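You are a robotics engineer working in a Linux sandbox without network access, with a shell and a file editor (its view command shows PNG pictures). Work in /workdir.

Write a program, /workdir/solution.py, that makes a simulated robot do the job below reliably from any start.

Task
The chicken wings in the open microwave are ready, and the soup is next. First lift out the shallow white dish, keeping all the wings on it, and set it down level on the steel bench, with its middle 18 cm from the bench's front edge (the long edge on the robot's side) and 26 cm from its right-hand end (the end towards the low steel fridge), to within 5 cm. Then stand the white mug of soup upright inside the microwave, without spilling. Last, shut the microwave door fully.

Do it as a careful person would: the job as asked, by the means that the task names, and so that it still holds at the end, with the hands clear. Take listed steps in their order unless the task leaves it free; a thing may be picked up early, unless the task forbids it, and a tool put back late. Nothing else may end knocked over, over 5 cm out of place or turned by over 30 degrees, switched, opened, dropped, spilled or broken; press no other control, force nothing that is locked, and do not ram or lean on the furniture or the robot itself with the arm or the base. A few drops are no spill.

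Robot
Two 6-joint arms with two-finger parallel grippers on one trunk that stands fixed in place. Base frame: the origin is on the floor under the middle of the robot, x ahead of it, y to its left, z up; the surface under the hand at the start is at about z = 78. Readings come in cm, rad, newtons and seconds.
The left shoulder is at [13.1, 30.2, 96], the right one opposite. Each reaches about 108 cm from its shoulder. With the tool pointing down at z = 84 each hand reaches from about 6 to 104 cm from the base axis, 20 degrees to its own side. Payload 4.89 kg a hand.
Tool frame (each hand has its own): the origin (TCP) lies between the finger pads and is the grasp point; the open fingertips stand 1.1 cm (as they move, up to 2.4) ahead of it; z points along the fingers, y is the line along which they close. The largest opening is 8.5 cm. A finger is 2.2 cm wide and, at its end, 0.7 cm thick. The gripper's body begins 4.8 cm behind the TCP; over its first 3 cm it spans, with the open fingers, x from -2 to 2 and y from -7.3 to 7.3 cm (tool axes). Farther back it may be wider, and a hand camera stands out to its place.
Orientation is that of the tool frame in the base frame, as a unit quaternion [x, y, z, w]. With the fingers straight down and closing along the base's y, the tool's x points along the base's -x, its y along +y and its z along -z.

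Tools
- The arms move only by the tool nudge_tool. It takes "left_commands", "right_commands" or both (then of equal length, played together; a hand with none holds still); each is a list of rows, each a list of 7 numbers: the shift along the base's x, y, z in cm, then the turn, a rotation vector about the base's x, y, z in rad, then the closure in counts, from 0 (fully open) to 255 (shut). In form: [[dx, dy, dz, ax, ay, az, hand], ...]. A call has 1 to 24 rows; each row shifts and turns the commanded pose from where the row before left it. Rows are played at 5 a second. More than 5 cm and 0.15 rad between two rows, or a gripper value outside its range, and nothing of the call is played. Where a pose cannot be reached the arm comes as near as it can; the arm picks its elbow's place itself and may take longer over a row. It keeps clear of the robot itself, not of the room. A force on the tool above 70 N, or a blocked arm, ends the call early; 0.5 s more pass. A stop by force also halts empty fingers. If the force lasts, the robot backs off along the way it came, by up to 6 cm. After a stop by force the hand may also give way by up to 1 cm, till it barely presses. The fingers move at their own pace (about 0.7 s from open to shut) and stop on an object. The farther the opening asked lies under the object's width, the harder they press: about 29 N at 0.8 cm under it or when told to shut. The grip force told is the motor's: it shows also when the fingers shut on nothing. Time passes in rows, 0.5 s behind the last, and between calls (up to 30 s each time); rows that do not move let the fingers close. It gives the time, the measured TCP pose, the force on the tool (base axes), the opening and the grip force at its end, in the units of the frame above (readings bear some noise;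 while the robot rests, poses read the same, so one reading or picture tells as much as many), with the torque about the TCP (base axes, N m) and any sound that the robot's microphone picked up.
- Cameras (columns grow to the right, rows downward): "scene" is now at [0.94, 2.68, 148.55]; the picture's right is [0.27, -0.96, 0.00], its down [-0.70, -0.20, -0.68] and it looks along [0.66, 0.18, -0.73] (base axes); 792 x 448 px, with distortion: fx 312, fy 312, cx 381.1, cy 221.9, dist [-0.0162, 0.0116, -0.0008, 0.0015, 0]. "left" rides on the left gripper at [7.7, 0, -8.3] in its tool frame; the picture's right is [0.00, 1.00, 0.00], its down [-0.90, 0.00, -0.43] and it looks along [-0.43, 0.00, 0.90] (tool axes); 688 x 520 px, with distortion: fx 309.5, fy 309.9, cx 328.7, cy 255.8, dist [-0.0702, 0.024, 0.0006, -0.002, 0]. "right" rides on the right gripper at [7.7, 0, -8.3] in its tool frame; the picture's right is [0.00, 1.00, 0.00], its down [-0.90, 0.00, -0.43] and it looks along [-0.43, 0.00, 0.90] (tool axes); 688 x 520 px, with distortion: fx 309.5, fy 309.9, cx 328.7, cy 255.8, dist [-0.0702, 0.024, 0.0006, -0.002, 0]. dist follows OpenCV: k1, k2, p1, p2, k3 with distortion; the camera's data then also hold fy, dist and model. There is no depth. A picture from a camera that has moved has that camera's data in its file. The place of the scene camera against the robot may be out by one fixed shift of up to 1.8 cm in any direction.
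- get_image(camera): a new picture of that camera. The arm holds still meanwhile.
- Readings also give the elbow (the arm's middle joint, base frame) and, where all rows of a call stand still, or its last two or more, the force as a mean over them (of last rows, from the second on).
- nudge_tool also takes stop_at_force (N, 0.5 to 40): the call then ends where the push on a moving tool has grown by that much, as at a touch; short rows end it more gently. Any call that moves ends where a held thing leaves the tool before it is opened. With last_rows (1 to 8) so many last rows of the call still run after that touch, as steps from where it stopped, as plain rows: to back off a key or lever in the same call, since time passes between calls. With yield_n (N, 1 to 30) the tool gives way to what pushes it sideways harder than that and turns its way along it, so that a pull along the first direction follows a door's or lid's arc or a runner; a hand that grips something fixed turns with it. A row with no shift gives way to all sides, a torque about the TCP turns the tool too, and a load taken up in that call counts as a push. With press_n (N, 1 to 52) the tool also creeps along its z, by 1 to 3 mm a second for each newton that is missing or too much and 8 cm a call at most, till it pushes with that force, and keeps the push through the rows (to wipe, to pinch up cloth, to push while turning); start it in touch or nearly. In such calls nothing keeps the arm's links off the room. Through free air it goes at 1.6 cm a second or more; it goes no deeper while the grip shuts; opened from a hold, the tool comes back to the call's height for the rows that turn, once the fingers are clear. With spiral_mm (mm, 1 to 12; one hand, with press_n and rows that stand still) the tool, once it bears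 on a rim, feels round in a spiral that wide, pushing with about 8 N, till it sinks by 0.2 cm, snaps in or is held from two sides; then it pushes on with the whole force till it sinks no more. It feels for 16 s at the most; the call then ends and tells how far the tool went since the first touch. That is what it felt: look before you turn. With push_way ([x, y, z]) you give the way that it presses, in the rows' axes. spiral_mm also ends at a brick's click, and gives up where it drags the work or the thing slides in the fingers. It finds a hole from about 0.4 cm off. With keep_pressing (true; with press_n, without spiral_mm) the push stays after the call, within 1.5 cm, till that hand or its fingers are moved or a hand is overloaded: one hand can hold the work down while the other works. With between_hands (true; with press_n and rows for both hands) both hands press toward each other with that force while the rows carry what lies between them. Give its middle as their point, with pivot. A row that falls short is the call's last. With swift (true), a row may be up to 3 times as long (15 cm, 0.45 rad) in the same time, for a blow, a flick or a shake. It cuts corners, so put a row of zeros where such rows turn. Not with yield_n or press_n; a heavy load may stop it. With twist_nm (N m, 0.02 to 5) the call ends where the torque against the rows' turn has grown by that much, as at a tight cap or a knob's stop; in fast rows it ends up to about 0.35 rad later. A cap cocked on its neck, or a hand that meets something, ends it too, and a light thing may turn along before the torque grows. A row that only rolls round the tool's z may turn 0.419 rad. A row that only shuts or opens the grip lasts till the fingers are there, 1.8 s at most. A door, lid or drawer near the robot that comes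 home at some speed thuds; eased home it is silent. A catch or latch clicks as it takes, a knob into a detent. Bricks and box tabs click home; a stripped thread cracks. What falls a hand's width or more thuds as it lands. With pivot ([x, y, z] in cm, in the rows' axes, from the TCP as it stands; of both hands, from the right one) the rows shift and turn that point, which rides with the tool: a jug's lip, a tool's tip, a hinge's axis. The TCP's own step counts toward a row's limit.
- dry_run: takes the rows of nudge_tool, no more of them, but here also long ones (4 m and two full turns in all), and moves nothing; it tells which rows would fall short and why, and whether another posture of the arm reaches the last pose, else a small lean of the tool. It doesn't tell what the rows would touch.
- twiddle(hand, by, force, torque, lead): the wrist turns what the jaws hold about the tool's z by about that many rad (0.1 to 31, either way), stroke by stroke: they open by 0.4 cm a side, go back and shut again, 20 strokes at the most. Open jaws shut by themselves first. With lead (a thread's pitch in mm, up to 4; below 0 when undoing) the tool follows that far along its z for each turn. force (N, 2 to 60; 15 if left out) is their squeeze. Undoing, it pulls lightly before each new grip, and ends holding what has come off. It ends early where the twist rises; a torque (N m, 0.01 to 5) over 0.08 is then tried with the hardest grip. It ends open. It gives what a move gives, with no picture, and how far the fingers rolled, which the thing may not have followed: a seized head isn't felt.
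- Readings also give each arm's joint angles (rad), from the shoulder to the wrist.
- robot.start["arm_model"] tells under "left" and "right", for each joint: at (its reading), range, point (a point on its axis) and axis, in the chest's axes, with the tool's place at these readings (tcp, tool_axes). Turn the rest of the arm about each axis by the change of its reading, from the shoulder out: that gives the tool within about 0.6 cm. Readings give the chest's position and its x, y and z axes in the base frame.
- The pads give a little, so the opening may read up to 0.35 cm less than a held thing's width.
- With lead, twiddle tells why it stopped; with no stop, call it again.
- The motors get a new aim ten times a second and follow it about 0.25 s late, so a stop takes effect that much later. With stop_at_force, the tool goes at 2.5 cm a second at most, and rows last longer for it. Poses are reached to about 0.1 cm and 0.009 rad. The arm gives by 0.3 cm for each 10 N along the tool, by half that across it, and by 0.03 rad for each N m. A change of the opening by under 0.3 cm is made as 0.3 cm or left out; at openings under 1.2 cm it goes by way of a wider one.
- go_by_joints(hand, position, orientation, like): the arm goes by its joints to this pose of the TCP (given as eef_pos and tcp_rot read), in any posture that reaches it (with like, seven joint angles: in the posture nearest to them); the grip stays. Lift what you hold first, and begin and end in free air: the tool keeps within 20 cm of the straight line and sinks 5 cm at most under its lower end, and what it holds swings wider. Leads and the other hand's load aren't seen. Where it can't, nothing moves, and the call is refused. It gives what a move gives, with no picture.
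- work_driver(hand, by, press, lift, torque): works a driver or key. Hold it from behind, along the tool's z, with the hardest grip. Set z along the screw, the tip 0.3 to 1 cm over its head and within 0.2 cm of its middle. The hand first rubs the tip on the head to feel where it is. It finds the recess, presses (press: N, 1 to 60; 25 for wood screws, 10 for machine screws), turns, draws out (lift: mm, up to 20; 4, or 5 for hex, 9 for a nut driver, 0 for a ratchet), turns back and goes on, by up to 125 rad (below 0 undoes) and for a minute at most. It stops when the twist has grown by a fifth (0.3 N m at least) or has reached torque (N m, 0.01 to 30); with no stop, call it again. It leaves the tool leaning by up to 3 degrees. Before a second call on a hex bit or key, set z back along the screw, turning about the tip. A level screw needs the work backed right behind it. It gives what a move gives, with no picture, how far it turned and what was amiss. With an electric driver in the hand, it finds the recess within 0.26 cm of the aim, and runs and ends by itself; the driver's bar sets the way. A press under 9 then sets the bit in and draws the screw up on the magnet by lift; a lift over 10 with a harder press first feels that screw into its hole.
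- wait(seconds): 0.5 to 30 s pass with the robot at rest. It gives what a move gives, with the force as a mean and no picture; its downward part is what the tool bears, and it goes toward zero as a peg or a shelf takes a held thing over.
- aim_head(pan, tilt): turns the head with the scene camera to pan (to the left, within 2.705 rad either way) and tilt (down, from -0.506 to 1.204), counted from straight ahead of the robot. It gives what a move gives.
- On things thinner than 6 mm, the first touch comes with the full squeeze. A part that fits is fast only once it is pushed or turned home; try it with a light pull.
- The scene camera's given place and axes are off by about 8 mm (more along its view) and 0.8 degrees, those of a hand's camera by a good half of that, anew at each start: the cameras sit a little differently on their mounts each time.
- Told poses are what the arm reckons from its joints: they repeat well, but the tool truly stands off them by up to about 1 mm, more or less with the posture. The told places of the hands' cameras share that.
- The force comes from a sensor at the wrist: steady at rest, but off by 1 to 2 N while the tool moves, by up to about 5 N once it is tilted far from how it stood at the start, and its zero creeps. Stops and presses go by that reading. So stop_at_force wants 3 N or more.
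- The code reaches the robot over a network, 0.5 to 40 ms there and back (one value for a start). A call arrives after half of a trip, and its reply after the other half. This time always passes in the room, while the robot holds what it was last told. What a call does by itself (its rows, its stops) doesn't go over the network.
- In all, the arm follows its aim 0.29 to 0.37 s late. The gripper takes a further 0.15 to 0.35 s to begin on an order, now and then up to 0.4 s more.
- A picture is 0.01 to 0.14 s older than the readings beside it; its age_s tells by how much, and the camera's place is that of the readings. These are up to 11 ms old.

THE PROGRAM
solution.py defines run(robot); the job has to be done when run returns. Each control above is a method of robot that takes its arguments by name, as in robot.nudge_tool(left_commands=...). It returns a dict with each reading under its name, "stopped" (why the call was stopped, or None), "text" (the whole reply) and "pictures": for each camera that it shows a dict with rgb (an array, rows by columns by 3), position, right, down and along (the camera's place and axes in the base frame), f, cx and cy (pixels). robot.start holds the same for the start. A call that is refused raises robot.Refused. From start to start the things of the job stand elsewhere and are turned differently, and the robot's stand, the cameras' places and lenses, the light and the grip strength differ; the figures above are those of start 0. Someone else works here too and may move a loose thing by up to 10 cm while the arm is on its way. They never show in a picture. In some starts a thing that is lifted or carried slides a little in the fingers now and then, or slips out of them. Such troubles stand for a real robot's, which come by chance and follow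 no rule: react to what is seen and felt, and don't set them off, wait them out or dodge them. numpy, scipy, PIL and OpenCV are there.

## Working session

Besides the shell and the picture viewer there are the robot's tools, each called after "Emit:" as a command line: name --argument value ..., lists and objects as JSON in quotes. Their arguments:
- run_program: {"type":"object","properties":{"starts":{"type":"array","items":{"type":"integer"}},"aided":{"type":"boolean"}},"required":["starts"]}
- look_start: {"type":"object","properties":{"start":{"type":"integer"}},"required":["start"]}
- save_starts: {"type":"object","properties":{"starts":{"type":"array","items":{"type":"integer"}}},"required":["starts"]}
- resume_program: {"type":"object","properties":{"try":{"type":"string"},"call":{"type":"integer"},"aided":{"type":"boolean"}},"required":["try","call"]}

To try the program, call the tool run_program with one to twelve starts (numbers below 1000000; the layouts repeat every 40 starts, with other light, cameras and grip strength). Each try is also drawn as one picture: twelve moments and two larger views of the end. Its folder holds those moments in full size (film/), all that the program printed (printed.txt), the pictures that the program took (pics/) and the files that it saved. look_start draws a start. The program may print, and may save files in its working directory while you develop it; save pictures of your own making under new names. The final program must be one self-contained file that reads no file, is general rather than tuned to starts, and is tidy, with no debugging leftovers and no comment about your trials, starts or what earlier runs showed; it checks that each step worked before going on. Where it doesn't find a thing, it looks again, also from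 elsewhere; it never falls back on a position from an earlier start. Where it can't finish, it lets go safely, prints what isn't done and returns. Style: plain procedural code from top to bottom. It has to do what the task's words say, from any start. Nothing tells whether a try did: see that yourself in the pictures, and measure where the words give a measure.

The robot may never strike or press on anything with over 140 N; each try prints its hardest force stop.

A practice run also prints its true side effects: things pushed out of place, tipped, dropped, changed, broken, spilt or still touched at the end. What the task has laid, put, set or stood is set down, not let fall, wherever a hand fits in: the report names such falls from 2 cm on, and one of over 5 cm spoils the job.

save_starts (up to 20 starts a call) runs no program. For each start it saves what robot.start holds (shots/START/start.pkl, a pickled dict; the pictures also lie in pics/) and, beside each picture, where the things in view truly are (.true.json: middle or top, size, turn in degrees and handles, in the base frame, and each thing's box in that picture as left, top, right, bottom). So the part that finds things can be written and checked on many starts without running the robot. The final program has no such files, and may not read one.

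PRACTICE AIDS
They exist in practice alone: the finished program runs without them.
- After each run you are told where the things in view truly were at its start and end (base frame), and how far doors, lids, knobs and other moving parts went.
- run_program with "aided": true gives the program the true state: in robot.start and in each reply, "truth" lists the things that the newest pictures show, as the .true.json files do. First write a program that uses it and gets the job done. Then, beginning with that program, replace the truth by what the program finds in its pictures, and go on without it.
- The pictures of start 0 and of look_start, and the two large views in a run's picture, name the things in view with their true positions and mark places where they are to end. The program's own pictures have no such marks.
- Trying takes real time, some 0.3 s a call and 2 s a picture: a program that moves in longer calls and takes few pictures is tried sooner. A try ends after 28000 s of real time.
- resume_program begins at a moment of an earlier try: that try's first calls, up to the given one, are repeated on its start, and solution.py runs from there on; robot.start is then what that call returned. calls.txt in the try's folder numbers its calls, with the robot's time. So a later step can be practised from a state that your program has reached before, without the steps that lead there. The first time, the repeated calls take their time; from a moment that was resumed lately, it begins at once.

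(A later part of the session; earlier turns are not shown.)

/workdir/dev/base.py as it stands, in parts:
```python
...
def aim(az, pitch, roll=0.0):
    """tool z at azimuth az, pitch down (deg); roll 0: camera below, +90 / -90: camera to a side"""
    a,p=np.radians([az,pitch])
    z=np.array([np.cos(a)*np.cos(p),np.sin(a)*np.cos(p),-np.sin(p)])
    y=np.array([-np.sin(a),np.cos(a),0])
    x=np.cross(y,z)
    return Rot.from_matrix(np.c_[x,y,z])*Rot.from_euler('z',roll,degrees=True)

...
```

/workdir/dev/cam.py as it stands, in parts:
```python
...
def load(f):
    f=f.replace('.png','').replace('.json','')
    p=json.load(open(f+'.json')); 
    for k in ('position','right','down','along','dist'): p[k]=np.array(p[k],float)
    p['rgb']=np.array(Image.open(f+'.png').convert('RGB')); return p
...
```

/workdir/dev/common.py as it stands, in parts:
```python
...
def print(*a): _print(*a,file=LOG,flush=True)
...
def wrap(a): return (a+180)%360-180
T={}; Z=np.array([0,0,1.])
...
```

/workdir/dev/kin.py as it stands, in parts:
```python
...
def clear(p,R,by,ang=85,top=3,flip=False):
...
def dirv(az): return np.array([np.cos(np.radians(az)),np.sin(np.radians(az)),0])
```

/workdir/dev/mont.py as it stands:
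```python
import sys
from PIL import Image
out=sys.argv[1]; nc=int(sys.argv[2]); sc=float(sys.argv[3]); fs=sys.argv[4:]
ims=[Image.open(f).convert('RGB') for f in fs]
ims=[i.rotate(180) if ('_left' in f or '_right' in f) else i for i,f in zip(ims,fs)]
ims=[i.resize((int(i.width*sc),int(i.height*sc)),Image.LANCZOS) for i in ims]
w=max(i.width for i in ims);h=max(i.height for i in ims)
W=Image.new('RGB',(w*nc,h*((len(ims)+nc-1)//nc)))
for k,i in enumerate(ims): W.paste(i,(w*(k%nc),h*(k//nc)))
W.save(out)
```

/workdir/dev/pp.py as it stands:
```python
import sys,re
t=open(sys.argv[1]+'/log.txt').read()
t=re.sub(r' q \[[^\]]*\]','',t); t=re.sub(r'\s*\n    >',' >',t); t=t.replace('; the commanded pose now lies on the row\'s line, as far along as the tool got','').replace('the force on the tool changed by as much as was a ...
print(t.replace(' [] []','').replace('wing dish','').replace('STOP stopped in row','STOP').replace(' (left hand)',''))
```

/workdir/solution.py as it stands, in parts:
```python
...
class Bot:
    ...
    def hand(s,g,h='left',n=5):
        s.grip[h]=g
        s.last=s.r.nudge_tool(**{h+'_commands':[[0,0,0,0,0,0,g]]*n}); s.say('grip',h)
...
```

```bash
cd /workdir; python3 dev/pp.py runs/010_start7 | tail -28 | cut -c1-200; python3 dev/mont.py /tmp/m.png 3 0.75 $(ls runs/010_start7/pics/*.png | grep -v 000_ | tail -n +3 | head -9)
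```

```text
a t 7.3 p [85.98,23.94,110.02] F [-0.3,-0.5,0.0] T [0.12,-0.05,0.01] w 1.64 gf 0.2   >  [111.3,31.4,96.7] -90.0 0
c t 9.8 p [98.58,28.69,101.93] F [-0.7,-0.4,0.0] T [0.12,-0.08,0.0] w 1.64 gf 0.1   >  [111.3,31.4,96.7] -90.0 0
c t 10.6 p [98.58,28.72,101.85] F [0.0,-0.2,-0.3] T [0.11,-0.01,-0.01] w 1.64 gf 0.1  
d t 14.6 p [100.52,29.1,98.16] F [1.1,-0.3,1.6] T [0.07,-0.04,-0.02] w 1.6 gf 0.0 STOP 18: force >  [111.3,31.4,96.7] -90.0 0
grip t 16.9 p [100.49,29.1,98.12] F [2.6,-0.1,3.0] T [0.1,0.25,-0.11] w 0.4 gf 19.6  
drag t 19.9 p [94.63,26.93,98.12] F [-0.9,0.3,-2.8] T [-0.38,0.28,-0.05] w 0.4 gf 19.9  
grip t 21.9 p [94.61,26.92,98.25] F [0.4,0.2,-0.9] T [0.08,0.02,0.0] w 1.68 gf 0.0   >  [104.5,31.5,96.7] -77.0 0
off t 23.0 p [92.47,25.96,102.6] F [0.1,0.3,-1.0] T [0.08,-0.04,-0.03] w 1.68 gf 0.0   >  [104.5,31.5,96.7] -77.0 0
look t 24.3 p [88.01,23.97,110.07] F [0.4,0.5,-0.7] T [0.03,0.02,-0.02] w 1.68 gf 0.0  
back t 26.5 p [61.94,18.07,112.0] F [-0.3,-0.2,-0.3] T [0.16,-0.05,0.03] w 1.68 gf 0.0  
j t 31.7 p [67.98,18.08,108.01] F [0.3,0.7,-1.2] T [0.29,-0.16,-0.04] w 1.68 gf 0.2  
pre t 33.5 p [83.16,25.63,97.07] F [0.3,0.6,-1.1] T [0.3,-0.14,-0.03] w 4.41 gf 0.0   >  [104.5,31.5,96.7] -77.0 0
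pre t 35.6 p [89.93,27.66,96.87] F [0.5,0.6,-0.9] T [0.3,-0.12,-0.05] w 4.41 gf 0.1  
in t 38.8 p [94.75,28.77,96.82] F [-0.1,0.4,-1.1] T [0.3,-0.12,-0.03] w 4.41 gf 0.0   >  [104.5,31.5,96.7] -77.0 0
in t 39.7 p [94.74,28.86,96.71] F [0.5,0.4,-0.8] T [0.32,-0.1,-0.01] w 4.41 gf 0.0  
grip t 41.7 p [94.74,28.86,96.73] F [0.5,0.2,0.7] T [0.23,0.13,-0.01] w 2.73 gf 22.3   >  [104.5,31.5,96.7] -77.0 0
lift t 43.4 p [94.73,29.0,99.01] F [0.3,0.7,-7.4] T [0.16,0.45,-0.08] w 2.69 gf 22.9   >  [104.4,31.7,99.0] -77.0 0
out t 48.0 p [74.77,24.86,99.17] F [0.5,0.1,-6.6] T [0.15,0.54,0.02] w 2.65 gf 22.7   >  [83.9,27.4,99.3] -76.0 1
carry t 53.4 p [32.54,6.83,99.13] F [0.4,0.8,-7.6] T [0.33,0.35,-0.1] w 2.65 gf 23.2   >  [41.9,5.3,99.3] -101.0 1
r t 58.7 p [65.91,-32.18,92.0] F [0.8,0.6,1.2] T [-0.18,0.02,0.08] w 8.53 gf 0.1  
low t 61.5 p [32.47,6.69,90.04] F [-0.1,0.3,-7.4] T [0.32,0.39,0.0] w 2.65 gf 22.2   >  [41.9,5.2,90.1] -101.0 1
tilt t 64.1 p [32.66,6.79,86.01] F [0.1,-0.1,-7.6] T [0.29,0.35,0.05] w 2.65 gf 23.2   >  [41.8,5.4,84.0] -101.0 12
touch t 67.0 p [32.5,6.77,83.29] F [0.4,0.4,-7.2] T [0.26,0.37,-0.02] w 2.65 gf 22.5   >  [41.7,5.3,81.3] -102.0 12
open t 70.2 p [34.01,6.47,83.35] F [-0.7,0.0,-4.2] T [0.15,-0.19,0.04] w 7.08 gf 1.3   >  [41.7,5.2,80.4] -102.0 6
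pitch t 72.5 p [35.68,6.17,83.12] F [-0.9,0.2,-3.7] T [0.12,-0.13,0.02] w 8.53 gf 0.4   >  [42.1,5.1,80.2] -102.0 5
out t 75.1 p [31.82,6.85,83.04] F [0.6,0.0,-4.9] T [0.11,-0.25,0.0] w 8.53 gf 0.1   >  [39.9,5.6,79.7] -101.0 2
up t 77.2 p [29.8,7.29,95.08] F [-0.3,-0.4,-2.1] T [0.18,-0.29,0.05] w 8.53 gf 0.1   >  [40.0,5.7,79.4] -102.0 0
```

View /tmp/m.png

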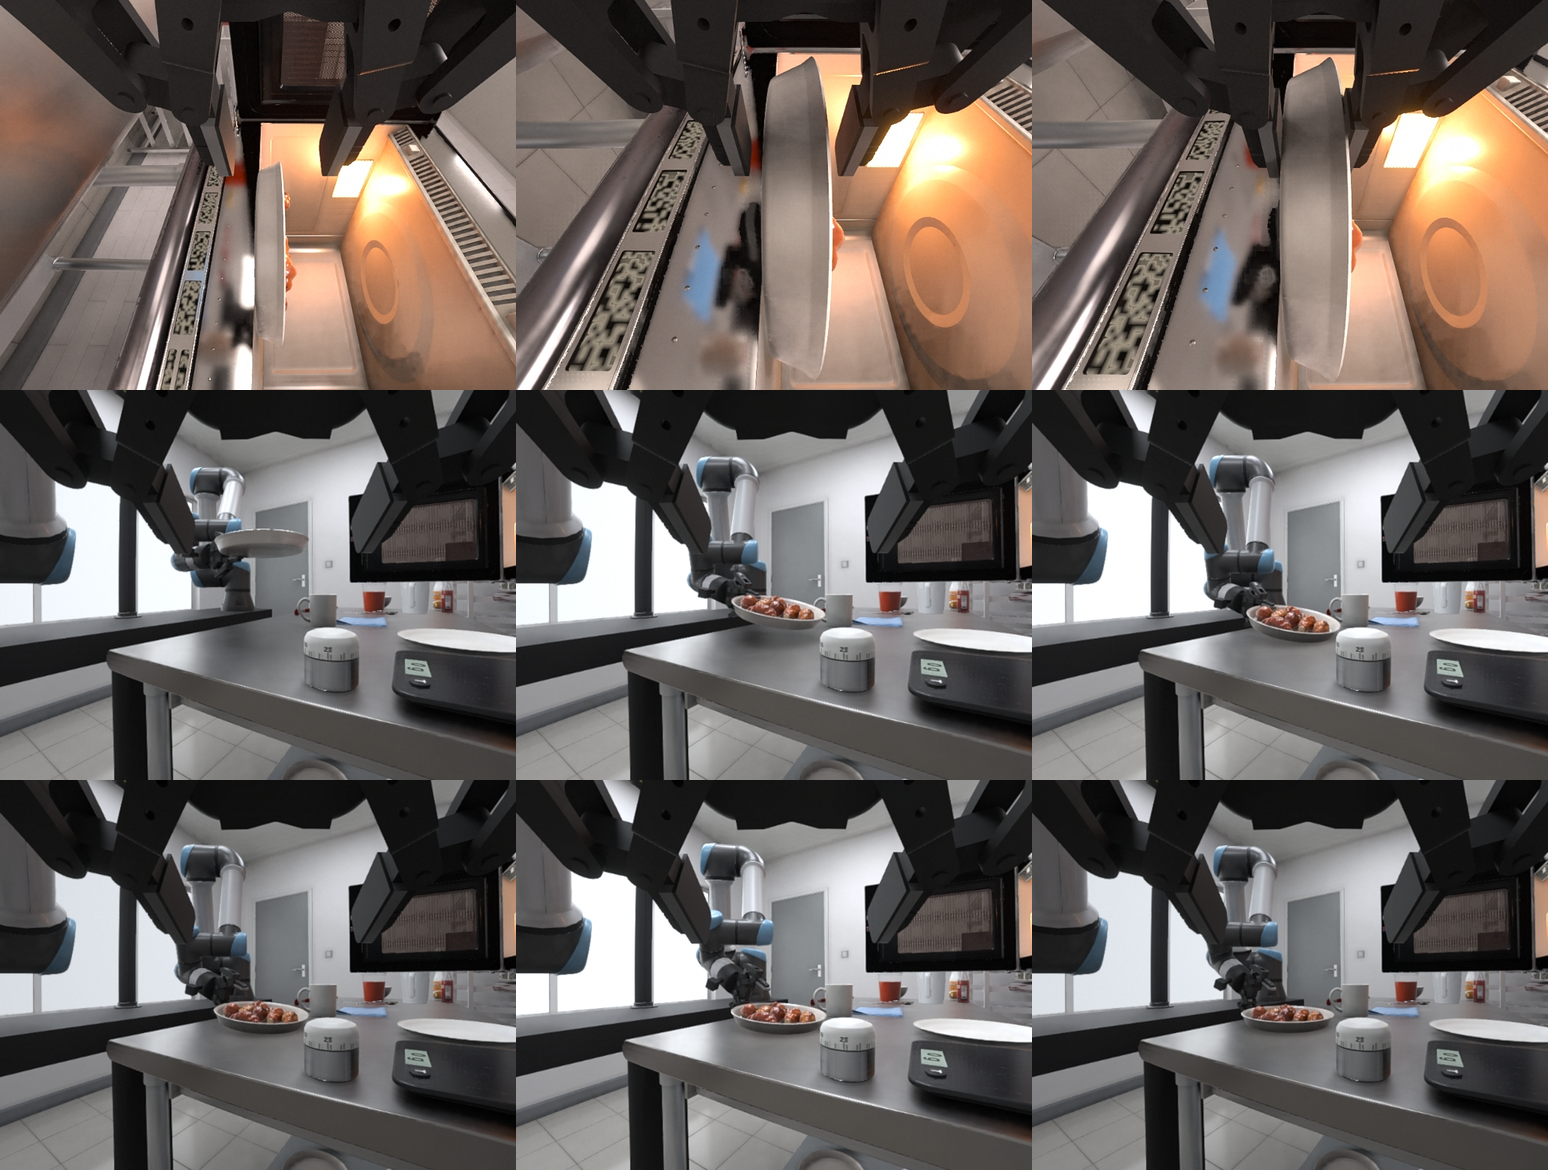

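```bash
cd /workdir/dev; cat > /tmp/k.py <<'E'
import sys,json,pickle; sys.path.insert(0,'/workdir/dev')
from kin import *
Z=np.array([0,0,1.]); wrap=lambda a:(a+180)%360-180
for s in range(40):
    st=pickle.load(open(f'/workdir/shots/{s}/start.pkl','rb')); T={}
    for c in ('scene','left','right'):
        t=json.load(open(f'/workdir/shots/{s}/pics/000_{c}.true.json')); t=t if isinstance(t,list) else t['things']
        T.update({x['name']:x for x in t})
    by=T['prep bench']['top'][1]; m=T['mug']; h=m['yaw']; c=(np.array(m['centre'])-1.9*dirv(h))*[1,1,0]
    d=c[:2]-[6,42]; psi=np.degrees(np.arctan2(d[1],d[0])+np.arcsin(13.4/np.hypot(*d))); a=psi+np.clip(wrap(h-psi),-160,160)
    o=[[x for x in clear(c+z*Z,aim(a,90),by,top=12)[1] if x[2]!='bench'][0] for z in (84.5,95,105)]
    print(s,int(by),np.round(c[:2]-[0,by]),int(h),min(o),'L',np.round(st['left_eef_pos']),'R',np.round(st['right_eef_pos']),np.round(np.abs(st['left_tcp_rot'][1]),3))
print(st['arm_model']['left'] if len(str(st['arm_model']['left']))<900 else str(st['arm_model']['left'])[:400]); print([k for k in st])
E
python3 /tmp/k.py | sed 's/\. / /g; s/\.\]/]/g; s/  */ /g'
```

```text
0 48 [ 38 -18] 42 (10.7, 'upper', 'table') L [ 35 44 130] R [ 39 -2 126] 1.0
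1 43 [ 41 -14] 124 (10.7, 'upper', 'table') L [ 43 36 126] R [ 39 -1 122] 1.0
2 43 [ 47 -17] -152 (10.7, 'upper', 'table') L [ 40 39 127] R [ 39 -5 121] 1.0
3 63 [27 7] 91 (11.3, 'upper', 'table') L [ 44 54 125] R [ 39 4 128] 1.0
4 53 [46 -7] 82 (9.7, 'body', 'hooks') L [ 42 53 120] R [ 38 6 122] 1.0
5 43 [ 29 -19] 27 (7.8, 'w2', 'upper') L [ 40 39 120] R [ 39 -4 128] 1.0
6 43 [31 -7] -125 (5.4, 'w2', 'upper') L [ 53 48 122] R [ 39 2 120] 1.0
7 43 [ 51 -17] -157 (9.1, 'w1', 'door') L [ 48 41 127] R [ 38 -5 128] 1.0
8 43 [ 39 -13] -108 (10.7, 'upper', 'table') L [ 42 37 130] R [ 39 -3 126] 1.0
9 43 [ 40 -14] 64 (10.7, 'upper', 'table') L [ 39 40 129] R [ 39 -2 126] 1.0
10 53 [35 -6] 169 (7.4, 'w2', 'upper') L [ 38 46 123] R [ 39 2 124] 1.0
11 43 [ 53 -19] 1 (7.7, 'w1', 'door') L [ 43 36 126] R [ 38 -5 122] 1.0
12 43 [ 57 -16] -79 (4.0, 'w1', 'door') L [ 45 46 122] R [ 39 0 122] 1.0
13 53 [ 41 -20] 0 (10.7, 'upper', 'table') L [ 38 41 120] R [ 39 1 122] 1.0
14 43 [37 -7] 66 (9.6, 'w2', 'upper') L [ 42 44 129] R [ 39 -4 126] 1.0
15 43 [ 41 -20] 118 (10.7, 'upper', 'table') L [ 47 47 126] R [ 39 1 122] 1.0
16 43 [ 43 -17] -67 (10.7, 'upper', 'table') L [ 44 35 127] R [ 39 -1 124] 1.0
17 43 [ 42 -13] -60 (10.7, 'upper', 'table') L [ 41 38 130] R [ 39 -1 124] 1.0
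18 48 [ 41 -18] -93 (10.7, 'upper', 'table') L [ 35 43 130] R [ 39 -2 122] 1.0
19 53 [33 -3] -178 (7.0, 'w2', 'upper') L [ 39 51 120] R [ 39 3 124] 1.0
20 43 [ 31 -10] 57 (5.5, 'w2', 'upper') L [ 51 47 120] R [ 39 2 128] 1.0
21 43 [ 30 -11] -101 (5.1, 'w2', 'upper') L [ 37 42 130] R [ 39 -5 126] 1.0
22 48 [ 41 -13] -58 (10.7, 'upper', 'table') L [ 38 48 128] R [ 39 3 128] 1.0
23 43 [ 33 -12] 180 (7.5, 'w2', 'upper') L [ 44 50 122] R [ 38 -5 126] 1.0
24 53 [ 42 -12] -20 (10.7, 'upper', 'table') L [ 42 51 122] R [ 39 2 123] 1.0
25 48 [ 33 -13] 26 (6.4, 'w2', 'upper') L [ 45 47 128] R [ 39 4 127] 1.0
26 43 [ 31 -17] 107 (7.6, 'w2', 'upper') L [ 42 37 129] R [ 39 -2 127] 1.0
27 43 [ 41 -13] -176 (10.7, 'upper', 'table') L [ 51 48 121] R [ 39 2 120] 1.0
28 43 [ 38 -19] 36 (10.7, 'upper', 'table') L [ 48 46 124] R [ 39 1 122] 1.0
29 53 [38 -7] -121 (9.5, 'cam', 'door') L [ 39 40 129] R [ 39 4 120] 1.0
30 43 [ 39 -11] 156 (10.7, 'upper', 'table') L [ 40 39 121] R [ 39 -0 128] 1.0
31 53 [30 -9] -40 (3.8, 'w2', 'upper') L [ 38 41 129] R [ 38 7 124] 1.0
32 43 [ 27 -15] -7 (4.8, 'w2', 'upper') L [ 43 44 123] R [ 39 2 123] 1.0
33 53 [36 -6] 3 (8.6, 'w2', 'upper') L [ 33 45 125] R [ 47 5 118] 1.0
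34 43 [ 42 -16] -6 (10.7, 'upper', 'table') L [ 45 34 127] R [ 39 -3 128] 1.0
35 48 [36 -7] 3 (8.0, 'w2', 'upper') L [ 36 43 127] R [ 39 1 122] 1.0
36 43 [ 37 -20] 62 (10.7, 'upper', 'table') L [ 38 41 129] R [ 38 -5 125] 1.0
37 48 [43 -9] 65 (10.7, 'upper', 'table') L [ 38 41 126] R [ 39 -1 121] 1.0
38 53 [35 -9] 46 (7.8, 'w2', 'upper') L [ 34 51 128] R [ 39 1 122] 1.0
39 43 [ 42 -12] 146 (10.7, 'upper', 'table') L [ 42 49 128] R [ 39 -3 125] 1.0
{'at': [-0.56025, -0.28623, 0.0, 1.4659, 1.17897, 1.56975, -0.56287], 'range': [[-2.96706, 2.96706], [-1.65806, 1.95477], [0.0, 0.0], [0.03491, 2.86234], [-1.15192, 4.76475], [-2.96706, 2.96706], [-3.05433, 3.05433]], 'point': [[6.0, 42.0, 0.0], [13.33, 30.31, 0.0], [13.33, 30.31, 0.0], [-3.8, 35.03, 40.77], [26.9, 54.28, 55.72], [33.65, 43.53, 55.72], [42.12, 48.83, 45.71]], 'axis': [[0.0, 0.0, -1.0], [-0.5314, 0.8471, 0.0], [0.0, 0.0, 0.0], [-0.5314, 0.8471, 0.0], [0.5314, -0.8471, 0.0], [0.8471, 0.5314, -0.0007], [0.0001, 0.0012, 1.0]], 'slides': [False, False, False, False, False, False, False], 'tcp': [42.12, 48.81, 31.51], 'tool_axes': [[-1.0, 0.0027, 0.0001], [0.0027, 1.0, -0.0012], [-0.0001, -0.0012, -1.0]]}
['stopped', 'text', 'time', 'left_eef_pos', 'left_tcp_rot', 'left_ft_force', 'left_torque', 'left_gripper_width', 'left_finger_force', 'left_joint angles', 'left_elbow', 'right_eef_pos', 'right_tcp_rot', 'right_ft_force', 'right_torque', 'right_gripper_width', 'right_finger_force', 'right_joint angles', 'right_elbow', 'chest position', 'chest axes', 'head pan, tilt', 'pictures', 'arm_model']
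```

```bash
cd /workdir; cat > dev/p1_head.py <<'E'
"""Wings out of the microwave and onto the bench, soup in, door shut.

Lengths are in cm, angles in degrees. The left arm does the work. Its tool is aimed by
(azimuth, pitch, roll): pitch 0 is level and 90 straight down; at roll 0 the hand camera is
under the fingers, at 90 on their left and at -90 on their right.
"""
from types import SimpleNamespace

import cv2
import numpy as np
from scipy.optimize import least_squares
from scipy.spatial.transform import Rotation

UP = np.array([0.0, 0.0, 1.0])
BENCH_Z = 78.0
GOAL_FROM_FRONT, GOAL_FROM_END = 18.0, 26.0
OPEN = 8.5

# Sizes of the things. The microwave's frame stands at the middle of the front edge of its
# floor, with x into the cavity, y to the left and z up.
DISH_RADIUS, DISH_HEIGHT, DISH_WALL_SLOPE = 11.2, 2.7, 62.0
MUG_RADIUS, MUG_HEIGHT = 3.9, 9.5
CAVITY_WIDTH, CAVITY_HEIGHT = 38.5, 21.7
HINGE = (-1.6, 20.05)

# Joint angles that stand for the two postures of the wrist.
WRIST_UNDER = [0.3, 0.1, 0.0, 1.9, 2.7, 1.9, -1.2]
WRIST_OVER = [0.3, 0.2, 0.0, 1.9, 0.5, -1.9, -1.6]


class Unfinished(Exception):
    """A step failed for good."""


# ------------------------------------------------------------------ geometry

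def heading(azimuth):
    return np.array([np.cos(np.radians(azimuth)), np.sin(np.radians(azimuth)), 0.0])


def bearing(vector):
    return np.degrees(np.arctan2(vector[1], vector[0]))


def wrap(angle):
    return (angle + 180) % 360 - 180


def at_height(point, z):
    return np.array([point[0], point[1], z])


def gap_between(a, b):
    return np.hypot(a[0] - b[0], a[1] - b[1])


def from_frame(frame, points):
    """Base coordinates of points given in a frame (x, y, z, yaw)."""
    return Rotation.from_euler("z", frame[3], degrees=True).apply(points) + frame[:3]


def into_frame(frame, points):
    return Rotation.from_euler("z", -frame[3], degrees=True).apply(points - frame[:3])


def tool_turn(aim):
    return Rotation.from_euler("ZYZ", [aim[0], 90 + aim[1], aim[2]], degrees=True)


def pointing(aim):
    return tool_turn(aim).apply(UP)


def finger_reach(opening):
    """How far the fingertips stand ahead of the TCP: they swing on links 5.7 cm long."""
    return np.sqrt(5.7 ** 2 - (opening / 2 - 0.55) ** 2) - 3.27


# ------------------------------------------------------------------ moving

def tcp(rig):
    return np.array(rig.now["left_eef_pos"])


def attitude(rig):
    return Rotation.from_quat(rig.now["left_tcp_rot"])


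def lift_force(rig):
    return -rig.now["left_ft_force"][2]


def play(rig, path, **guard):
    """Run through (place, aim, opening) poses, one a row. Returns why it stopped, or None."""
    place, turn, rows = tcp(rig), attitude(rig), []
    for next_place, aim, opening in path:
        next_turn = tool_turn(aim)
        change = [*(next_place - place), *(next_turn * turn.inv()).as_rotvec()]
        rows.append([*map(float, change), round(255 * (1 - opening / OPEN))])
        place, turn = next_place, next_turn
    rig.now = rig.robot.nudge_tool(left_commands=rows, **guard)
    _, rig.aim, rig.opening = path[-1]
    if rig.now["stopped"]:
        rig.aim = min((aim for _, aim, _ in path),
                      key=lambda aim: (tool_turn(aim) * attitude(rig).inv()).magnitude())
    return rig.now["stopped"]


def glide(rig, place, aim=None, opening=None, step=4.0):
    """Go to a pose with a soft start and stop, by at most step cm a row. True if it got there."""
    start, start_aim = tcp(rig), np.array(rig.aim, float)
    swing = np.zeros(3) if aim is None else np.array(aim) - start_aim
    opening = rig.opening if opening is None else opening
    rows = 1.5 * max(np.linalg.norm(place - start) / step,
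                     np.abs(swing).sum() / min(7.0, 3.5 * step), 1.0)
    legs = int(np.ceil(rows / 24))
    share = np.linspace(0, 1, int(np.ceil(rows / legs)) + 1)[1:]
    for leg in range(legs):
        path = [(start + s * (place - start), start_aim + s * swing, opening)
                for s in (leg + share ** 2 * (3 - 2 * share)) / legs]
        if play(rig, path):
            return False
    return np.linalg.norm(tcp(rig) - place) < 1.0


def move(rig, place, aim=None, opening=None, step=4.0):
    if not glide(rig, place, aim, opening, step):
        raise Unfinished(rig.now["stopped"] or "a pose is out of the arm's reach")


def feel(rig, place, force, step=0.3):
    """Creep along a line to a place. True if something was touched on the way."""
    start = tcp(rig)
    count = max(1, int(np.ceil(np.linalg.norm(place - start) / step)))
    path = [(start + (place - start) * (k + 1) / count, rig.aim, rig.opening)
            for k in range(count)]
    return any(play(rig, path[k:k + 24], stop_at_force=force) for k in range(0, count, 24))


def set_fingers(rig, opening):
    """Open or shut the fingers where they are, and return the width they come to."""
    rig.opening = opening
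    row = [0, 0, 0, 0, 0, 0, round(255 * (1 - opening / OPEN))]
    rig.now = rig.robot.nudge_tool(left_commands=[row] * 4)
    return rig.now["left_gripper_width"]


def change_posture(rig, oven, posture):
    """Swing the wrist over or under the tool, in the free air to the right of the door."""
    aims = [(oven[3] + 5, 0, -90), (oven[3] + 12, 45, 90)]
    before, after = aims[::-1] if posture is WRIST_OVER else aims
    place = from_frame(oven, [-34, -16, 15])
    move(rig, place, before)
    rig.now = rig.robot.go_by_joints(hand="left", position=place.tolist(), like=posture,
                                     orientation=tool_turn(after).as_quat().tolist())
    if rig.now["stopped"] or rig.now["left_joint angles"][5] * posture[5] < 0:
        raise Unfinished("the wrist did not swing round")
    rig.aim = after


def park_right_arm(rig):
    shift = np.array([42.0, -45.0, 125.0]) - rig.now["right_eef_pos"]
    count = int(np.linalg.norm(shift) / 4) + 1
    rig.now = rig.robot.nudge_tool(right_commands=[[*(shift / count).tolist(), 0, 0, 0, 0]] * count)
    if rig.now["stopped"]:
        raise Unfinished("the right arm could not get out of the way")


E
cat > dev/p3_steps.py <<'E'
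# ------------------------------------------------------------------ the dish

def drag_dish_out(rig, oven, dish, gap):
    """Pinch the dish's wall and slide it till it overhangs the microwave's floor, with the gap
    between the wings towards the hand. Returns its place, with the floor's height as felt."""
    aim = (oven[3] + 12, DISH_WALL_SLOPE, 90)
    pinch = dish + 0.9 * UP - 10.05 * heading(aim[0]) - 2.4 * pointing(aim)
    move(rig, pinch - 4 * pointing(aim), aim, 1.7)
    touched = feel(rig, pinch + 1.5 * pointing(aim), 7)
    floor = tcp(rig)[2] - 2.85
    result = None
    if touched and abs(floor - dish[2]) < 0.9 and 0.15 < set_fingers(rig, 0) < 0.9:
        aim = (aim[0] + np.clip(oven[3] + 15 - gap, -5, 25), *aim[1:])
        result = at_height(from_frame(oven, [5.8, -2.5, 0]), floor)
        move(rig, result - 10.9 * heading(aim[0]) + 3.05 * UP, aim, step=0.8)
    set_fingers(rig, 1.7)
    move(rig, tcp(rig) - 5 * pointing(aim))
    return result


def clamp_dish(rig, dish, azimuth):
    """With the hand level, put one finger under the dish and one on its rim, and lift it."""
    grasp = dish + DISH_HEIGHT / 2 * UP - 10.1 * heading(azimuth)
    outside = grasp + 0.2 * UP - 6 * heading(azimuth)
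    move(rig, outside, (azimuth, 0, -90), 4.4)
    if not feel(rig, grasp + 0.2 * UP, 7, 0.4):
        move(rig, grasp)
        empty = lift_force(rig)
        if 2.3 < set_fingers(rig, 0) < 3.1:
            lifted = glide(rig, grasp + 2.5 * UP, step=0.6)
            if lifted and lift_force(rig) - empty > 4.5 and rig.now["left_gripper_width"] < 3.1:
                rig.held = "dish"
                return True
            move(rig, grasp, step=0.6)
        set_fingers(rig, 4.4)
    move(rig, outside, step=1.0)
    return False


def lay_dish_down(rig):
    """The gripper is too deep to reach the bench level, so the dish's far edge lands first.
    Then the lower finger lets the near edge down and is drawn out from under it."""
    azimuth = rig.aim[0]

    def by_fingertip(tip, pitch, opening):
        aim = (azimuth, pitch, -90)
        return tip - tool_turn(aim).apply([0, opening / 2, finger_reach(opening)]), aim, opening

    move(rig, at_height(tcp(rig), BENCH_Z + 11), step=1.5)
    move(rig, at_height(tcp(rig), BENCH_Z + 7), (azimuth, 13, -90), step=0.7)
    feel(rig, at_height(tcp(rig), BENCH_Z + 5.3), 5, 0.25)
    high = tcp(rig) + tool_turn(rig.aim).apply([0, 1.35, finger_reach(2.7)])
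    low = at_height(high, BENCH_Z + 1.6)
    out = at_height(high, BENCH_Z + 0.8) - 0.8 * heading(azimuth)
    rig.held = None
    lower = [by_fingertip(high + s * (low - high), 13 + 5 * s, 2.7 + 4.3 * s)
             for s in np.linspace(0, 1, 13)]
    steepen = [by_fingertip(low + s * (out - low), 18 + 24 * s, min(OPEN, 7 + 4 * s))
               for s in np.linspace(0, 1, 13)[1:]]
    if play(rig, lower) or play(rig, steepen):
        raise Unfinished("the hand was stopped while it let the dish down")
    move(rig, tcp(rig) - 3.5 * heading(azimuth), step=0.5)
    move(rig, tcp(rig) - heading(azimuth) + 18 * UP)


def take_dish_out(rig, oven, goal):
    for _ in range(4):
        dish, gap = look_at_dish_in_oven(rig, oven)
        dish = drag_dish_out(rig, oven, dish, gap)
        if dish is None:
            continue
        floor = dish[2]
        dish, gap = look_at_dish_in_oven(rig, oven)
        azimuth = np.clip(gap, oven[3] + 12, oven[3] + 22)
        change_posture(rig, oven, WRIST_OVER)
        for _ in range(2):
            move(rig, at_height(dish, floor + 9) - 22 * heading(azimuth), (azimuth, 0, -90), OPEN)
            dish = find_dish(rig, at_height(dish, floor))
            if dish is None or not 4 < into_frame(oven, dish)[0] < 6.8:
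                break
            if clamp_dish(rig, at_height(dish, floor), azimuth):
                carry_dish(rig, oven, goal)
                return
        change_posture(rig, oven, WRIST_UNDER)
    raise Unfinished("found no firm hold on the dish")


def carry_dish(rig, oven, goal):
    azimuth = bearing(goal - rig.shoulder) + 35.5
    move(rig, tcp(rig) - 20 * heading(oven[3] + 10), step=1.6)
    over_goal = at_height(goal, tcp(rig)[2]) - 9.0 * heading(azimuth)
    move(rig, over_goal, (azimuth, 0, -90), step=2.8)
    lay_dish_down(rig)
    change_posture(rig, oven, WRIST_UNDER)


def settle_dish(rig, goal):
    """Look at the dish on the bench, and push it to its place if it stands off."""
    for _ in range(3):
        dish = look_at_dish_on_bench(rig, goal)
        if gap_between(dish, goal) < 2.5:
            return
        way = bearing(goal - dish)
        start = dish - (DISH_RADIUS + 3) * heading(way) + 3.4 * UP
        move(rig, start + 12 * UP, (wrap(2 * way + 180) / 2, 90, 0), 0)
        if not feel(rig, start, 7, 0.5):
            feel(rig, goal - (DISH_RADIUS + 0.7) * heading(way) + 3.4 * UP, 12)
        move(rig, tcp(rig) - heading(way) + 12 * UP)
    raise Unfinished("the dish is not at its place")


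# ------------------------------------------------------------------ the mug

def grasp_mug(rig, grasp, aim):
    """Lower the open fingers round the mug, shut them and lift. True if the mug came along."""
    move(rig, grasp + 6.5 * UP, aim, OPEN)
    if not feel(rig, grasp, 7, 0.5):
        empty = lift_force(rig)
        if abs(set_fingers(rig, 0) - 2 * MUG_RADIUS) < 0.5:
            if glide(rig, grasp + 3 * UP, step=0.8) and lift_force(rig) - empty > 3:
                rig.held = "mug"
                return True
            feel(rig, grasp, 5)
        set_fingers(rig, OPEN)
    move(rig, at_height(tcp(rig), grasp[2] + 12), step=2)
    return False


def carry_mug(rig, place, aim=None):
    """True if the mug is still in the fingers at the place."""
    arrived = glide(rig, place, aim, step=2.2)
    if rig.now["left_gripper_width"] < 2 * MUG_RADIUS - 1:
        rig.held = None
        set_fingers(rig, OPEN)
        return False
    if not arrived:
        raise Unfinished(rig.now["stopped"] or "the mug's way is out of reach")
    return True


def stand_mug(rig, lowest):
    """Lower the mug till it stands, with the TCP no lower than given, and let go."""
    for _ in range(3):
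        hanging = lift_force(rig)
        touched = feel(rig, at_height(tcp(rig), lowest), 5)
        if not touched or hanging - lift_force(rig) > 2.5:
            break
    if not touched:
        raise Unfinished("felt nothing under the mug")
    set_fingers(rig, OPEN)
    rig.held = None


def stage_mug(rig, oven):
    """Take the mug from above and stand it before the microwave, its handle pointing in."""
    for _ in range(4):
        spot = find_free_spot(rig, oven)
        mug, handle, aim = look_at_mug_from_above(rig, oven)
        grasp = mug + 6.5 * UP
        if not grasp_mug(rig, grasp, aim):
            continue
        turned = (oven[3] + 17 - wrap(handle - aim[0]), 90, 0)
        corner = into_frame(oven, grasp + 4 * UP)
        corner[:2] = max(corner[0], -58), into_frame(oven, spot)[1]
        if carry_mug(rig, from_frame(oven, corner), turned) and carry_mug(rig, spot + 10.5 * UP):
            stand_mug(rig, BENCH_Z + 5)
            move(rig, at_height(tcp(rig), BENCH_Z + 20), step=2)
            return spot
        move(rig, at_height(tcp(rig), BENCH_Z + 22), step=2)
    raise Unfinished("found no firm hold on the mug")


def put_mug_in(rig, oven, spot):
    aim = (oven[3] + 17, 30, 0)
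    inside = from_frame(oven, [9.5, -2.5, 0])
    for _ in range(4):
        spot = stage_mug(rig, oven) if spot is None else spot
        mug = look_at_mug_from_the_side(rig, spot, aim)
        spot = None
        if mug is None or not grasp_mug(rig, mug + 6.8 * UP - 0.3 * heading(aim[0]), aim):
            continue
        path = [inside + 9.3 * UP - back * heading(oven[3] + 12) for back in (28, 0)]
        if not carry_mug(rig, path[0]):
            continue
        if not carry_mug(rig, path[1]):
            raise Unfinished("the mug slipped out of the fingers")
        stand_mug(rig, inside[2] + 5.8)
        move(rig, tcp(rig) - 9 * heading(aim[0]), step=1.2)
        move(rig, from_frame(oven, [-14, -8, 18]))
        check_mug_in_oven(rig, oven, inside)
        return
    raise Unfinished("found no firm hold on the mug")


# ------------------------------------------------------------------ the door

def door_pose(oven, angle, clearance):
    """The pose with the shut fingertips just off the door's outer face, above its handle."""
    aim = (oven[3] - 0.55 * angle, 45, 0)
    door = [*from_frame(oven, [*HINGE, 0]), oven[3] - angle]
    return from_frame(door, [-1.5 - clearance, -35, 25.7]) - 2.4 * pointing(aim), aim, 0


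def shut_door(rig, oven):
    angle = measure_door(rig, oven)
    place, aim, _ = door_pose(oven, angle, 6)
    move(rig, from_frame(oven, [-48, -8, 40]), (oven[3], 60, 0), 0)
    move(rig, place + 14 * UP, aim)
    move(rig, place)
    move(rig, *door_pose(oven, angle, 0.3), step=1.0)
    arc = [door_pose(oven, a, 0.3) for a in np.append(np.arange(angle, 6, -2.0), 6)]
    for k in range(0, len(arc), 24):
        if play(rig, arc[k:k + 24]):
            raise Unfinished("the door is blocked")
    shut = door_pose(oven, 0, 0)[0]
    touched = feel(rig, shut + 2 * heading(oven[3]), 20, 0.2)
    short = (shut - tcp(rig)) @ heading(oven[3])
    move(rig, tcp(rig) - 15 * heading(oven[3]))
    if not touched or short > 1.2:
        raise Unfinished("the door did not come home")


# ------------------------------------------------------------------ the job

def let_go(rig):
    """Set down whatever is held, and take the hand a little away."""
    if rig.held == "dish":
        lay_dish_down(rig)
    elif rig.held == "mug":
        stand_mug(rig, BENCH_Z + 5)
        glide(rig, tcp(rig) - 8 * pointing(rig.aim), step=1.0)


def run(robot):
    shoulder = np.add(robot.start["chest position"], robot.start["arm_model"]["left"]["point"][0])
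    rig = SimpleNamespace(robot=robot, now=robot.start, aim=(0, 90, 0), opening=OPEN, held=None,
                          shoulder=shoulder, mount=np.zeros(3))
    to_do = ["set the dish on the bench", "stand the mug in the microwave", "shut the door"]
    try:
        park_right_arm(rig)
        oven, goal, mug = survey(rig)
        spot = stage_mug(rig, oven) if gap_between(mug, goal) < 22 else None
        take_dish_out(rig, oven, goal)
        settle_dish(rig, goal)
        to_do.pop(0)
        put_mug_in(rig, oven, spot)
        to_do.pop(0)
        shut_door(rig, oven)
        print("Done: the dish is on the bench, the mug is in the microwave, the door is shut.")
    except (Unfinished, robot.Refused) as trouble:
        print(f"Stopped: {trouble}. Not done: {', '.join(to_do)}.")
        try:
            let_go(rig)
        except (Unfinished, robot.Refused) as trouble:
            print(f"Could not let go properly: {trouble}.")
E
cat > dev/shim.py <<'E'
T={}
def look(rig,cam='left',name=''):
    r=rig.robot.get_image(camera=cam); p=r['pictures'][cam]; upd(r)
    import pickle; rig.n=getattr(rig,'n',0)+1
    pickle.dump(dict(p,truth=dict(T),tcp=tcp(rig),quat=rig.now['left_tcp_rot'],width=rig.now['left_gripper_width']),open(f'{rig.n:02d}_{name}.pkl','wb'))
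def upd(r):
    for t in r.get('truth') or []: T[t['name']]=t
def tmug():
    m=T['mug']; return at_height(np.array(m['centre'])-1.9*heading(m['yaw']),m['centre'][2]-4.7),m['yaw']
def tdish(): return np.array(T['wing dish']['centre'])-1.4*UP
def survey(rig):
    upd(rig.robot.start); by=T['prep bench']['top'][1]; oven=np.array([98.7,by-8.95,95.3,0])
    look(rig,'scene','scene'); look(rig,'right','right')
    move(rig,np.array([40,by-28,118.])); look(rig,'left','hover')
    move(rig,from_frame(oven,[-42,-14,18]),(10,15,0)); look(rig,'left','oven')
    return oven,np.array([42.5,by-38,78]),tmug()[0]
def look_at_dish_in_oven(rig,oven):
    move(rig,from_frame(oven,[-11,-10,14]),(12,62,90),OPEN); look(rig,'left','dish')
    return tdish(),-5+T['wing dish']['yaw']+90
def find_dish(rig,guess):
    look(rig,'left','level'); return tdish()
def look_at_dish_on_bench(rig,goal):
    move(rig,at_height(goal,108)+[2,0,0],(0,90,0),OPEN); look(rig,'left','bench'); return tdish()
def find_free_spot(rig,oven):
    move(rig,from_frame(oven,[-46,-14,18]),(0,80,0),OPEN); look(rig,'left','spot')
    return at_height(from_frame(oven,[-26.7,-10,0]),78)
def look_at_mug_from_above(rig,oven):
    for z in (24,16):
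        m,h=tmug(); d=m-rig.shoulder; psi=bearing(d)+np.degrees(np.arcsin(13.4/np.hypot(*d[:2]))); aim=(psi+np.clip(wrap(h-psi),-160,160),90,0)
        move(rig,m+z*UP,aim); look(rig,'left','mug%d'%z)
    return *tmug(),aim
def look_at_mug_from_the_side(rig,spot,aim):
    move(rig,spot+21*UP-4*heading(aim[0]),aim,OPEN); look(rig,'left','side'); return tmug()[0]
def check_mug_in_oven(rig,oven,inside): look(rig,'left','inside')
def measure_door(rig,oven):
    move(rig,from_frame(oven,[-42,-14,18]),(30,15,0)); look(rig,'left','door'); look(rig,'scene','doorscene'); return T['microwave door']['now']
E
cat > dev/logger.py <<'E'

_LOG=open('log.txt','w')
def log(*a): print(*a,file=_LOG,flush=True)
_run=run
class _Spy:
    def __init__(s,r): s.r=r; s.start=r.start; s.Refused=r.Refused; s.n=0
    def __getattr__(s,k):
        def f(**kw):
            import inspect
            l=getattr(s.r,k)(**kw); s.n+=1
            if k=='get_image': return l
            who=[x.function for x in inspect.stack(0)[1:5] if x.function not in('play','<genexpr>','glide')][:2]
            tr={t['name']:t for t in l.get('truth') or []}
            log(s.n,'/'.join(who),l['time'],'p',l['left_eef_pos'],'F',l['left_ft_force'],'w',l['left_gripper_width'],'gf',l['left_finger_force'],('STOP '+l['stopped'][:90]) if l['stopped'] else '',l.get('heard') or '',
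                *[f"{n[-4:]}{tr[n]['centre']}{tr[n]['yaw']:.0f}/{tr[n]['tilt']}" for n in('wing dish','mug') if n in tr])
            return l
        return f
def run(robot): _run(_Spy(robot))
E
cat dev/p1_head.py dev/shim.py dev/p3_steps.py dev/logger.py > solution.py; python3 -c "
import sys; sys.path.insert(0,'.')
import os; os.chdir('/tmp'); sys.path.insert(0,'/workdir'); import solution as s
print(s.tool_turn((0,0,-90)).as_matrix().round(2))"
```

```text
[[ 0.  0.  1.]
 [-1.  0.  0.]
 [-0. -1.  0.]]
```

Emit:
run_program --starts '[1,3,8]' --aided true

```text
start 1: the program ran to its end; ended at 224 s after 99 calls; force stops 0; side effects: none; picture: runs/011_start1/film.png
truly, at the start (base frame, cm): wing dish middle [111.3, 31.4, 96.7], turned -90.0 degrees; prep bench top [59.5, 43.0, 78.0], turned -90.0 degrees; mug middle [40.4, 30.7, 82.7], turned 124.0 degrees; microwave door middle [75.4, 52.3, 108.2], turned to 85.0 degrees (shut 0.0, open 105.0)
truly, at the end (base frame, cm): wing dish middle [41.8, 5.0, 79.4], turned -94.0 degrees; prep bench top [59.5, 43.0, 78.0], turned -90.0 degrees; mug middle [110.3, 32.0, 100.1], turned 14.0 degrees; microwave door middle [96.9, 32.3, 108.2], turned to 0.0 degrees (shut 0.0, open 105.0); defrost key middle [96.0, 7.8, 114.8], slid to -0.0 (shut 0.0, open 0.2); half power key middle [96.0, 7.8, 112.8], slid to -0.0 (shut 0.0, open 0.2); number one key middle [96.0, 5.5, 114.1], slid to -0.0 (shut 0.0, open 0.2); medium power key middle [96.0, 7.8, 110.7], slid to -0.0 (shut 0.0, open 0.2); full power key middle [96.0, 7.8, 108.7], slid to -0.0 (shut 0.0, open 0.2); number two key middle [96.0, 3.3, 114.1], slid to -0.0 (shut 0.0, open 0.2); number three key middle [96.0, 5.5,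 110.6], slid to -0.0 (shut 0.0, open 0.2); number four key middle [96.0, 3.3, 110.6], slid to -0.0 (shut 0.0, open 0.2); time key middle [96.0, 7.8, 105.9], slid to -0.0 (shut 0.0, open 0.2); number five key middle [96.0, 5.5, 107.1], slid to -0.0 (shut 0.0, open 0.2); number six key middle [96.0, 3.3, 107.1], slid to -0.0 (shut 0.0, open 0.2); stop key middle [96.0, 7.8, 103.1], slid to -0.0 (shut 0.0, open 0.2)
truly, parts that move: microwave door turns from 0 (shut) to 105 (open) degrees: 85 at the start, -0 to 85 on the way, 0 at the end; half power key slides from 0 (shut) to 2 (open) mm: -0 at the start, -0 to -0 on the way, -0 at the end; defrost key slides from 0 (shut) to 2 (open) mm: -0 at the start, -0 to -0 on the way, -0 at the end; medium power key slides from 0 (shut) to 2 (open) mm: -0 at the start, -0 to -0 on the way, -0 at the end; full power key slides from 0 (shut) to 2 (open) mm: -0 at the start, -0 to -0 on the way, -0 at the end; time key slides from 0 (shut) to 2 (open) mm: -0 at the start, -0 to -0 on the way, -0 at the end; number one key slides from 0 (shut) to 2 (open) mm: -0 at the start, -0 to -0 on the way, -0 at the end; number three key slides from 0 (shut) to 2 (open) mm: -0 at the start, -0 to -0 on the way, -0 at the end
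Done: the dish is on the bench, the mug is in the microwave, the door is shut.

start 3: the program ran to its end; ended at 201 s after 83 calls; force stops 0; side effects: none; picture: runs/011_start3/film.png
truly, at the start (base frame, cm): wing dish middle [111.3, 51.4, 96.7], turned -90.0 degrees; prep bench top [59.5, 63.0, 78.0], turned -90.0 degrees; mug middle [27.3, 71.4, 82.7], turned 91.0 degrees; microwave door middle [75.4, 72.3, 108.2], turned to 85.0 degrees (shut 0.0, open 105.0)
truly, at the end (base frame, cm): wing dish middle [42.0, 24.8, 79.4], turned -73.0 degrees; prep bench top [59.5, 63.0, 78.0], turned -90.0 degrees; mug middle [110.3, 52.2, 100.1], turned 17.0 degrees; microwave door middle [96.9, 52.3, 108.2], turned to 0.0 degrees (shut 0.0, open 105.0); defrost key middle [96.0, 27.8, 114.8], slid to -0.0 (shut 0.0, open 0.2); half power key middle [96.0, 27.8, 112.8], slid to -0.0 (shut 0.0, open 0.2); number one key middle [96.0, 25.5, 114.1], slid to -0.0 (shut 0.0, open 0.2); medium power key middle [96.0, 27.8, 110.7], slid to -0.0 (shut 0.0, open 0.2); full power key middle [96.0, 27.8, 108.7], slid to -0.0 (shut 0.0, open 0.2); number two key middle [96.0, 23.3, 114.1], slid to -0.0 (shut 0.0, open 0.2); number three key middle [96.0, 25.5, 110.6], slid to -0.0 (shut 0.0, open 0.2); number four key middle [96.0, 23.3, 110.6], slid to -0.0 (shut 0.0, open 0.2); time key middle [96.0, 27.8, 105.9], slid to -0.0 (shut 0.0, open 0.2); number five key middle [96.0, 25.5, 107.1], slid to -0.0 (shut 0.0, open 0.2); number six key middle [96.0, 23.3, 107.1], slid to -0.0 (shut 0.0, open 0.2); stop key middle [96.0, 27.8, 103.1], slid to -0.0 (shut 0.0, open 0.2)
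truly, parts that move: microwave door turns from 0 (shut) to 105 (open) degrees: 85 at the start, -0 to 85 on the way, 0 at the end; half power key slides from 0 (shut) to 2 (open) mm: -0 at the start, -0 to -0 on the way, -0 at the end; defrost key slides from 0 (shut) to 2 (open) mm: -0 at the start, -0 to -0 on the way, -0 at the end; medium power key slides from 0 (shut) to 2 (open) mm: -0 at the start, -0 to -0 on the way, -0 at the end; full power key slides from 0 (shut) to 2 (open) mm: -0 at the start, -0 to -0 on the way, -0 at the end; time key slides from 0 (shut) to 2 (open) mm: -0 at the start, -0 to -0 on the way, -0 at the end; number one key slides from 0 (shut) to 2 (open) mm: -0 at the start, -0 to -0 on the way, -0 at the end; number three key slides from 0 (shut) to 2 (open) mm: -0 at the start, -0 to -0 on the way, -0 at the end
Done: the dish is on the bench, the mug is in the microwave, the door is shut.

start 8: the program ran to its end; ended at 201 s after 83 calls; force stops 0; side effects: none; picture: runs/011_start8/film.png
truly, at the start (base frame, cm): wing dish middle [111.3, 31.4, 96.7], turned -90.0 degrees; prep bench top [59.5, 43.0, 78.0], turned -90.0 degrees; mug middle [38.7, 28.6, 82.7], turned -108.0 degrees; microwave door middle [75.4, 52.3, 108.2], turned to 85.0 degrees (shut 0.0, open 105.0)
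truly, at the end (base frame, cm): wing dish middle [42.4, 5.0, 79.4], turned -95.0 degrees; prep bench top [59.5, 43.0, 78.0], turned -90.0 degrees; mug middle [110.2, 32.3, 100.1], turned 17.0 degrees; microwave door middle [96.9, 32.3, 108.2], turned to 0.0 degrees (shut 0.0, open 105.0); defrost key middle [96.0, 7.8, 114.8], slid to -0.0 (shut 0.0, open 0.2); half power key middle [96.0, 7.8, 112.8], slid to -0.0 (shut 0.0, open 0.2); number one key middle [96.0, 5.5, 114.1], slid to -0.0 (shut 0.0, open 0.2); medium power key middle [96.0, 7.8, 110.7], slid to -0.0 (shut 0.0, open 0.2); full power key middle [96.0, 7.8, 108.7], slid to -0.0 (shut 0.0, open 0.2); number two key middle [96.0, 3.3, 114.1], slid to -0.0 (shut 0.0, open 0.2); number three key middle [96.0, 5.5, 110.6], slid to -0.0 (shut 0.0, open 0.2); number four key middle [96.0, 3.3, 110.6], slid to -0.0 (shut 0.0, open 0.2); time key middle [96.0, 7.8, 105.9], slid to -0.0 (shut 0.0, open 0.2); number five key middle [96.0, 5.5, 107.1], slid to -0.0 (shut 0.0, open 0.2); number six key middle [96.0, 3.3, 107.1], slid to -0.0 (shut 0.0, open 0.2); stop key middle [96.0, 7.8, 103.1], slid to -0.0 (shut 0.0, open 0.2)
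truly, parts that move: microwave door turns from 0 (shut) to 105 (open) degrees: 85 at the start, -0 to 85 on the way, 0 at the end; half power key slides from 0 (shut) to 2 (open) mm: -0 at the start, -0 to -0 on the way, -0 at the end; defrost key slides from 0 (shut) to 2 (open) mm: -0 at the start, -0 to -0 on the way, -0 at the end; medium power key slides from 0 (shut) to 2 (open) mm: -0 at the start, -0 to -0 on the way, -0 at the end; full power key slides from 0 (shut) to 2 (open) mm: -0 at the start, -0 to -0 on the way, -0 at the end; time key slides from 0 (shut) to 2 (open) mm: -0 at the start, -0 to -0 on the way, -0 at the end; number one key slides from 0 (shut) to 2 (open) mm: -0 at the start, -0 to -0 on the way, -0 at the end; number three key slides from 0 (shut) to 2 (open) mm: -0 at the start, -0 to -0 on the way, -0 at the end
Done: the dish is on the bench, the mug is in the microwave, the door is shut.
```

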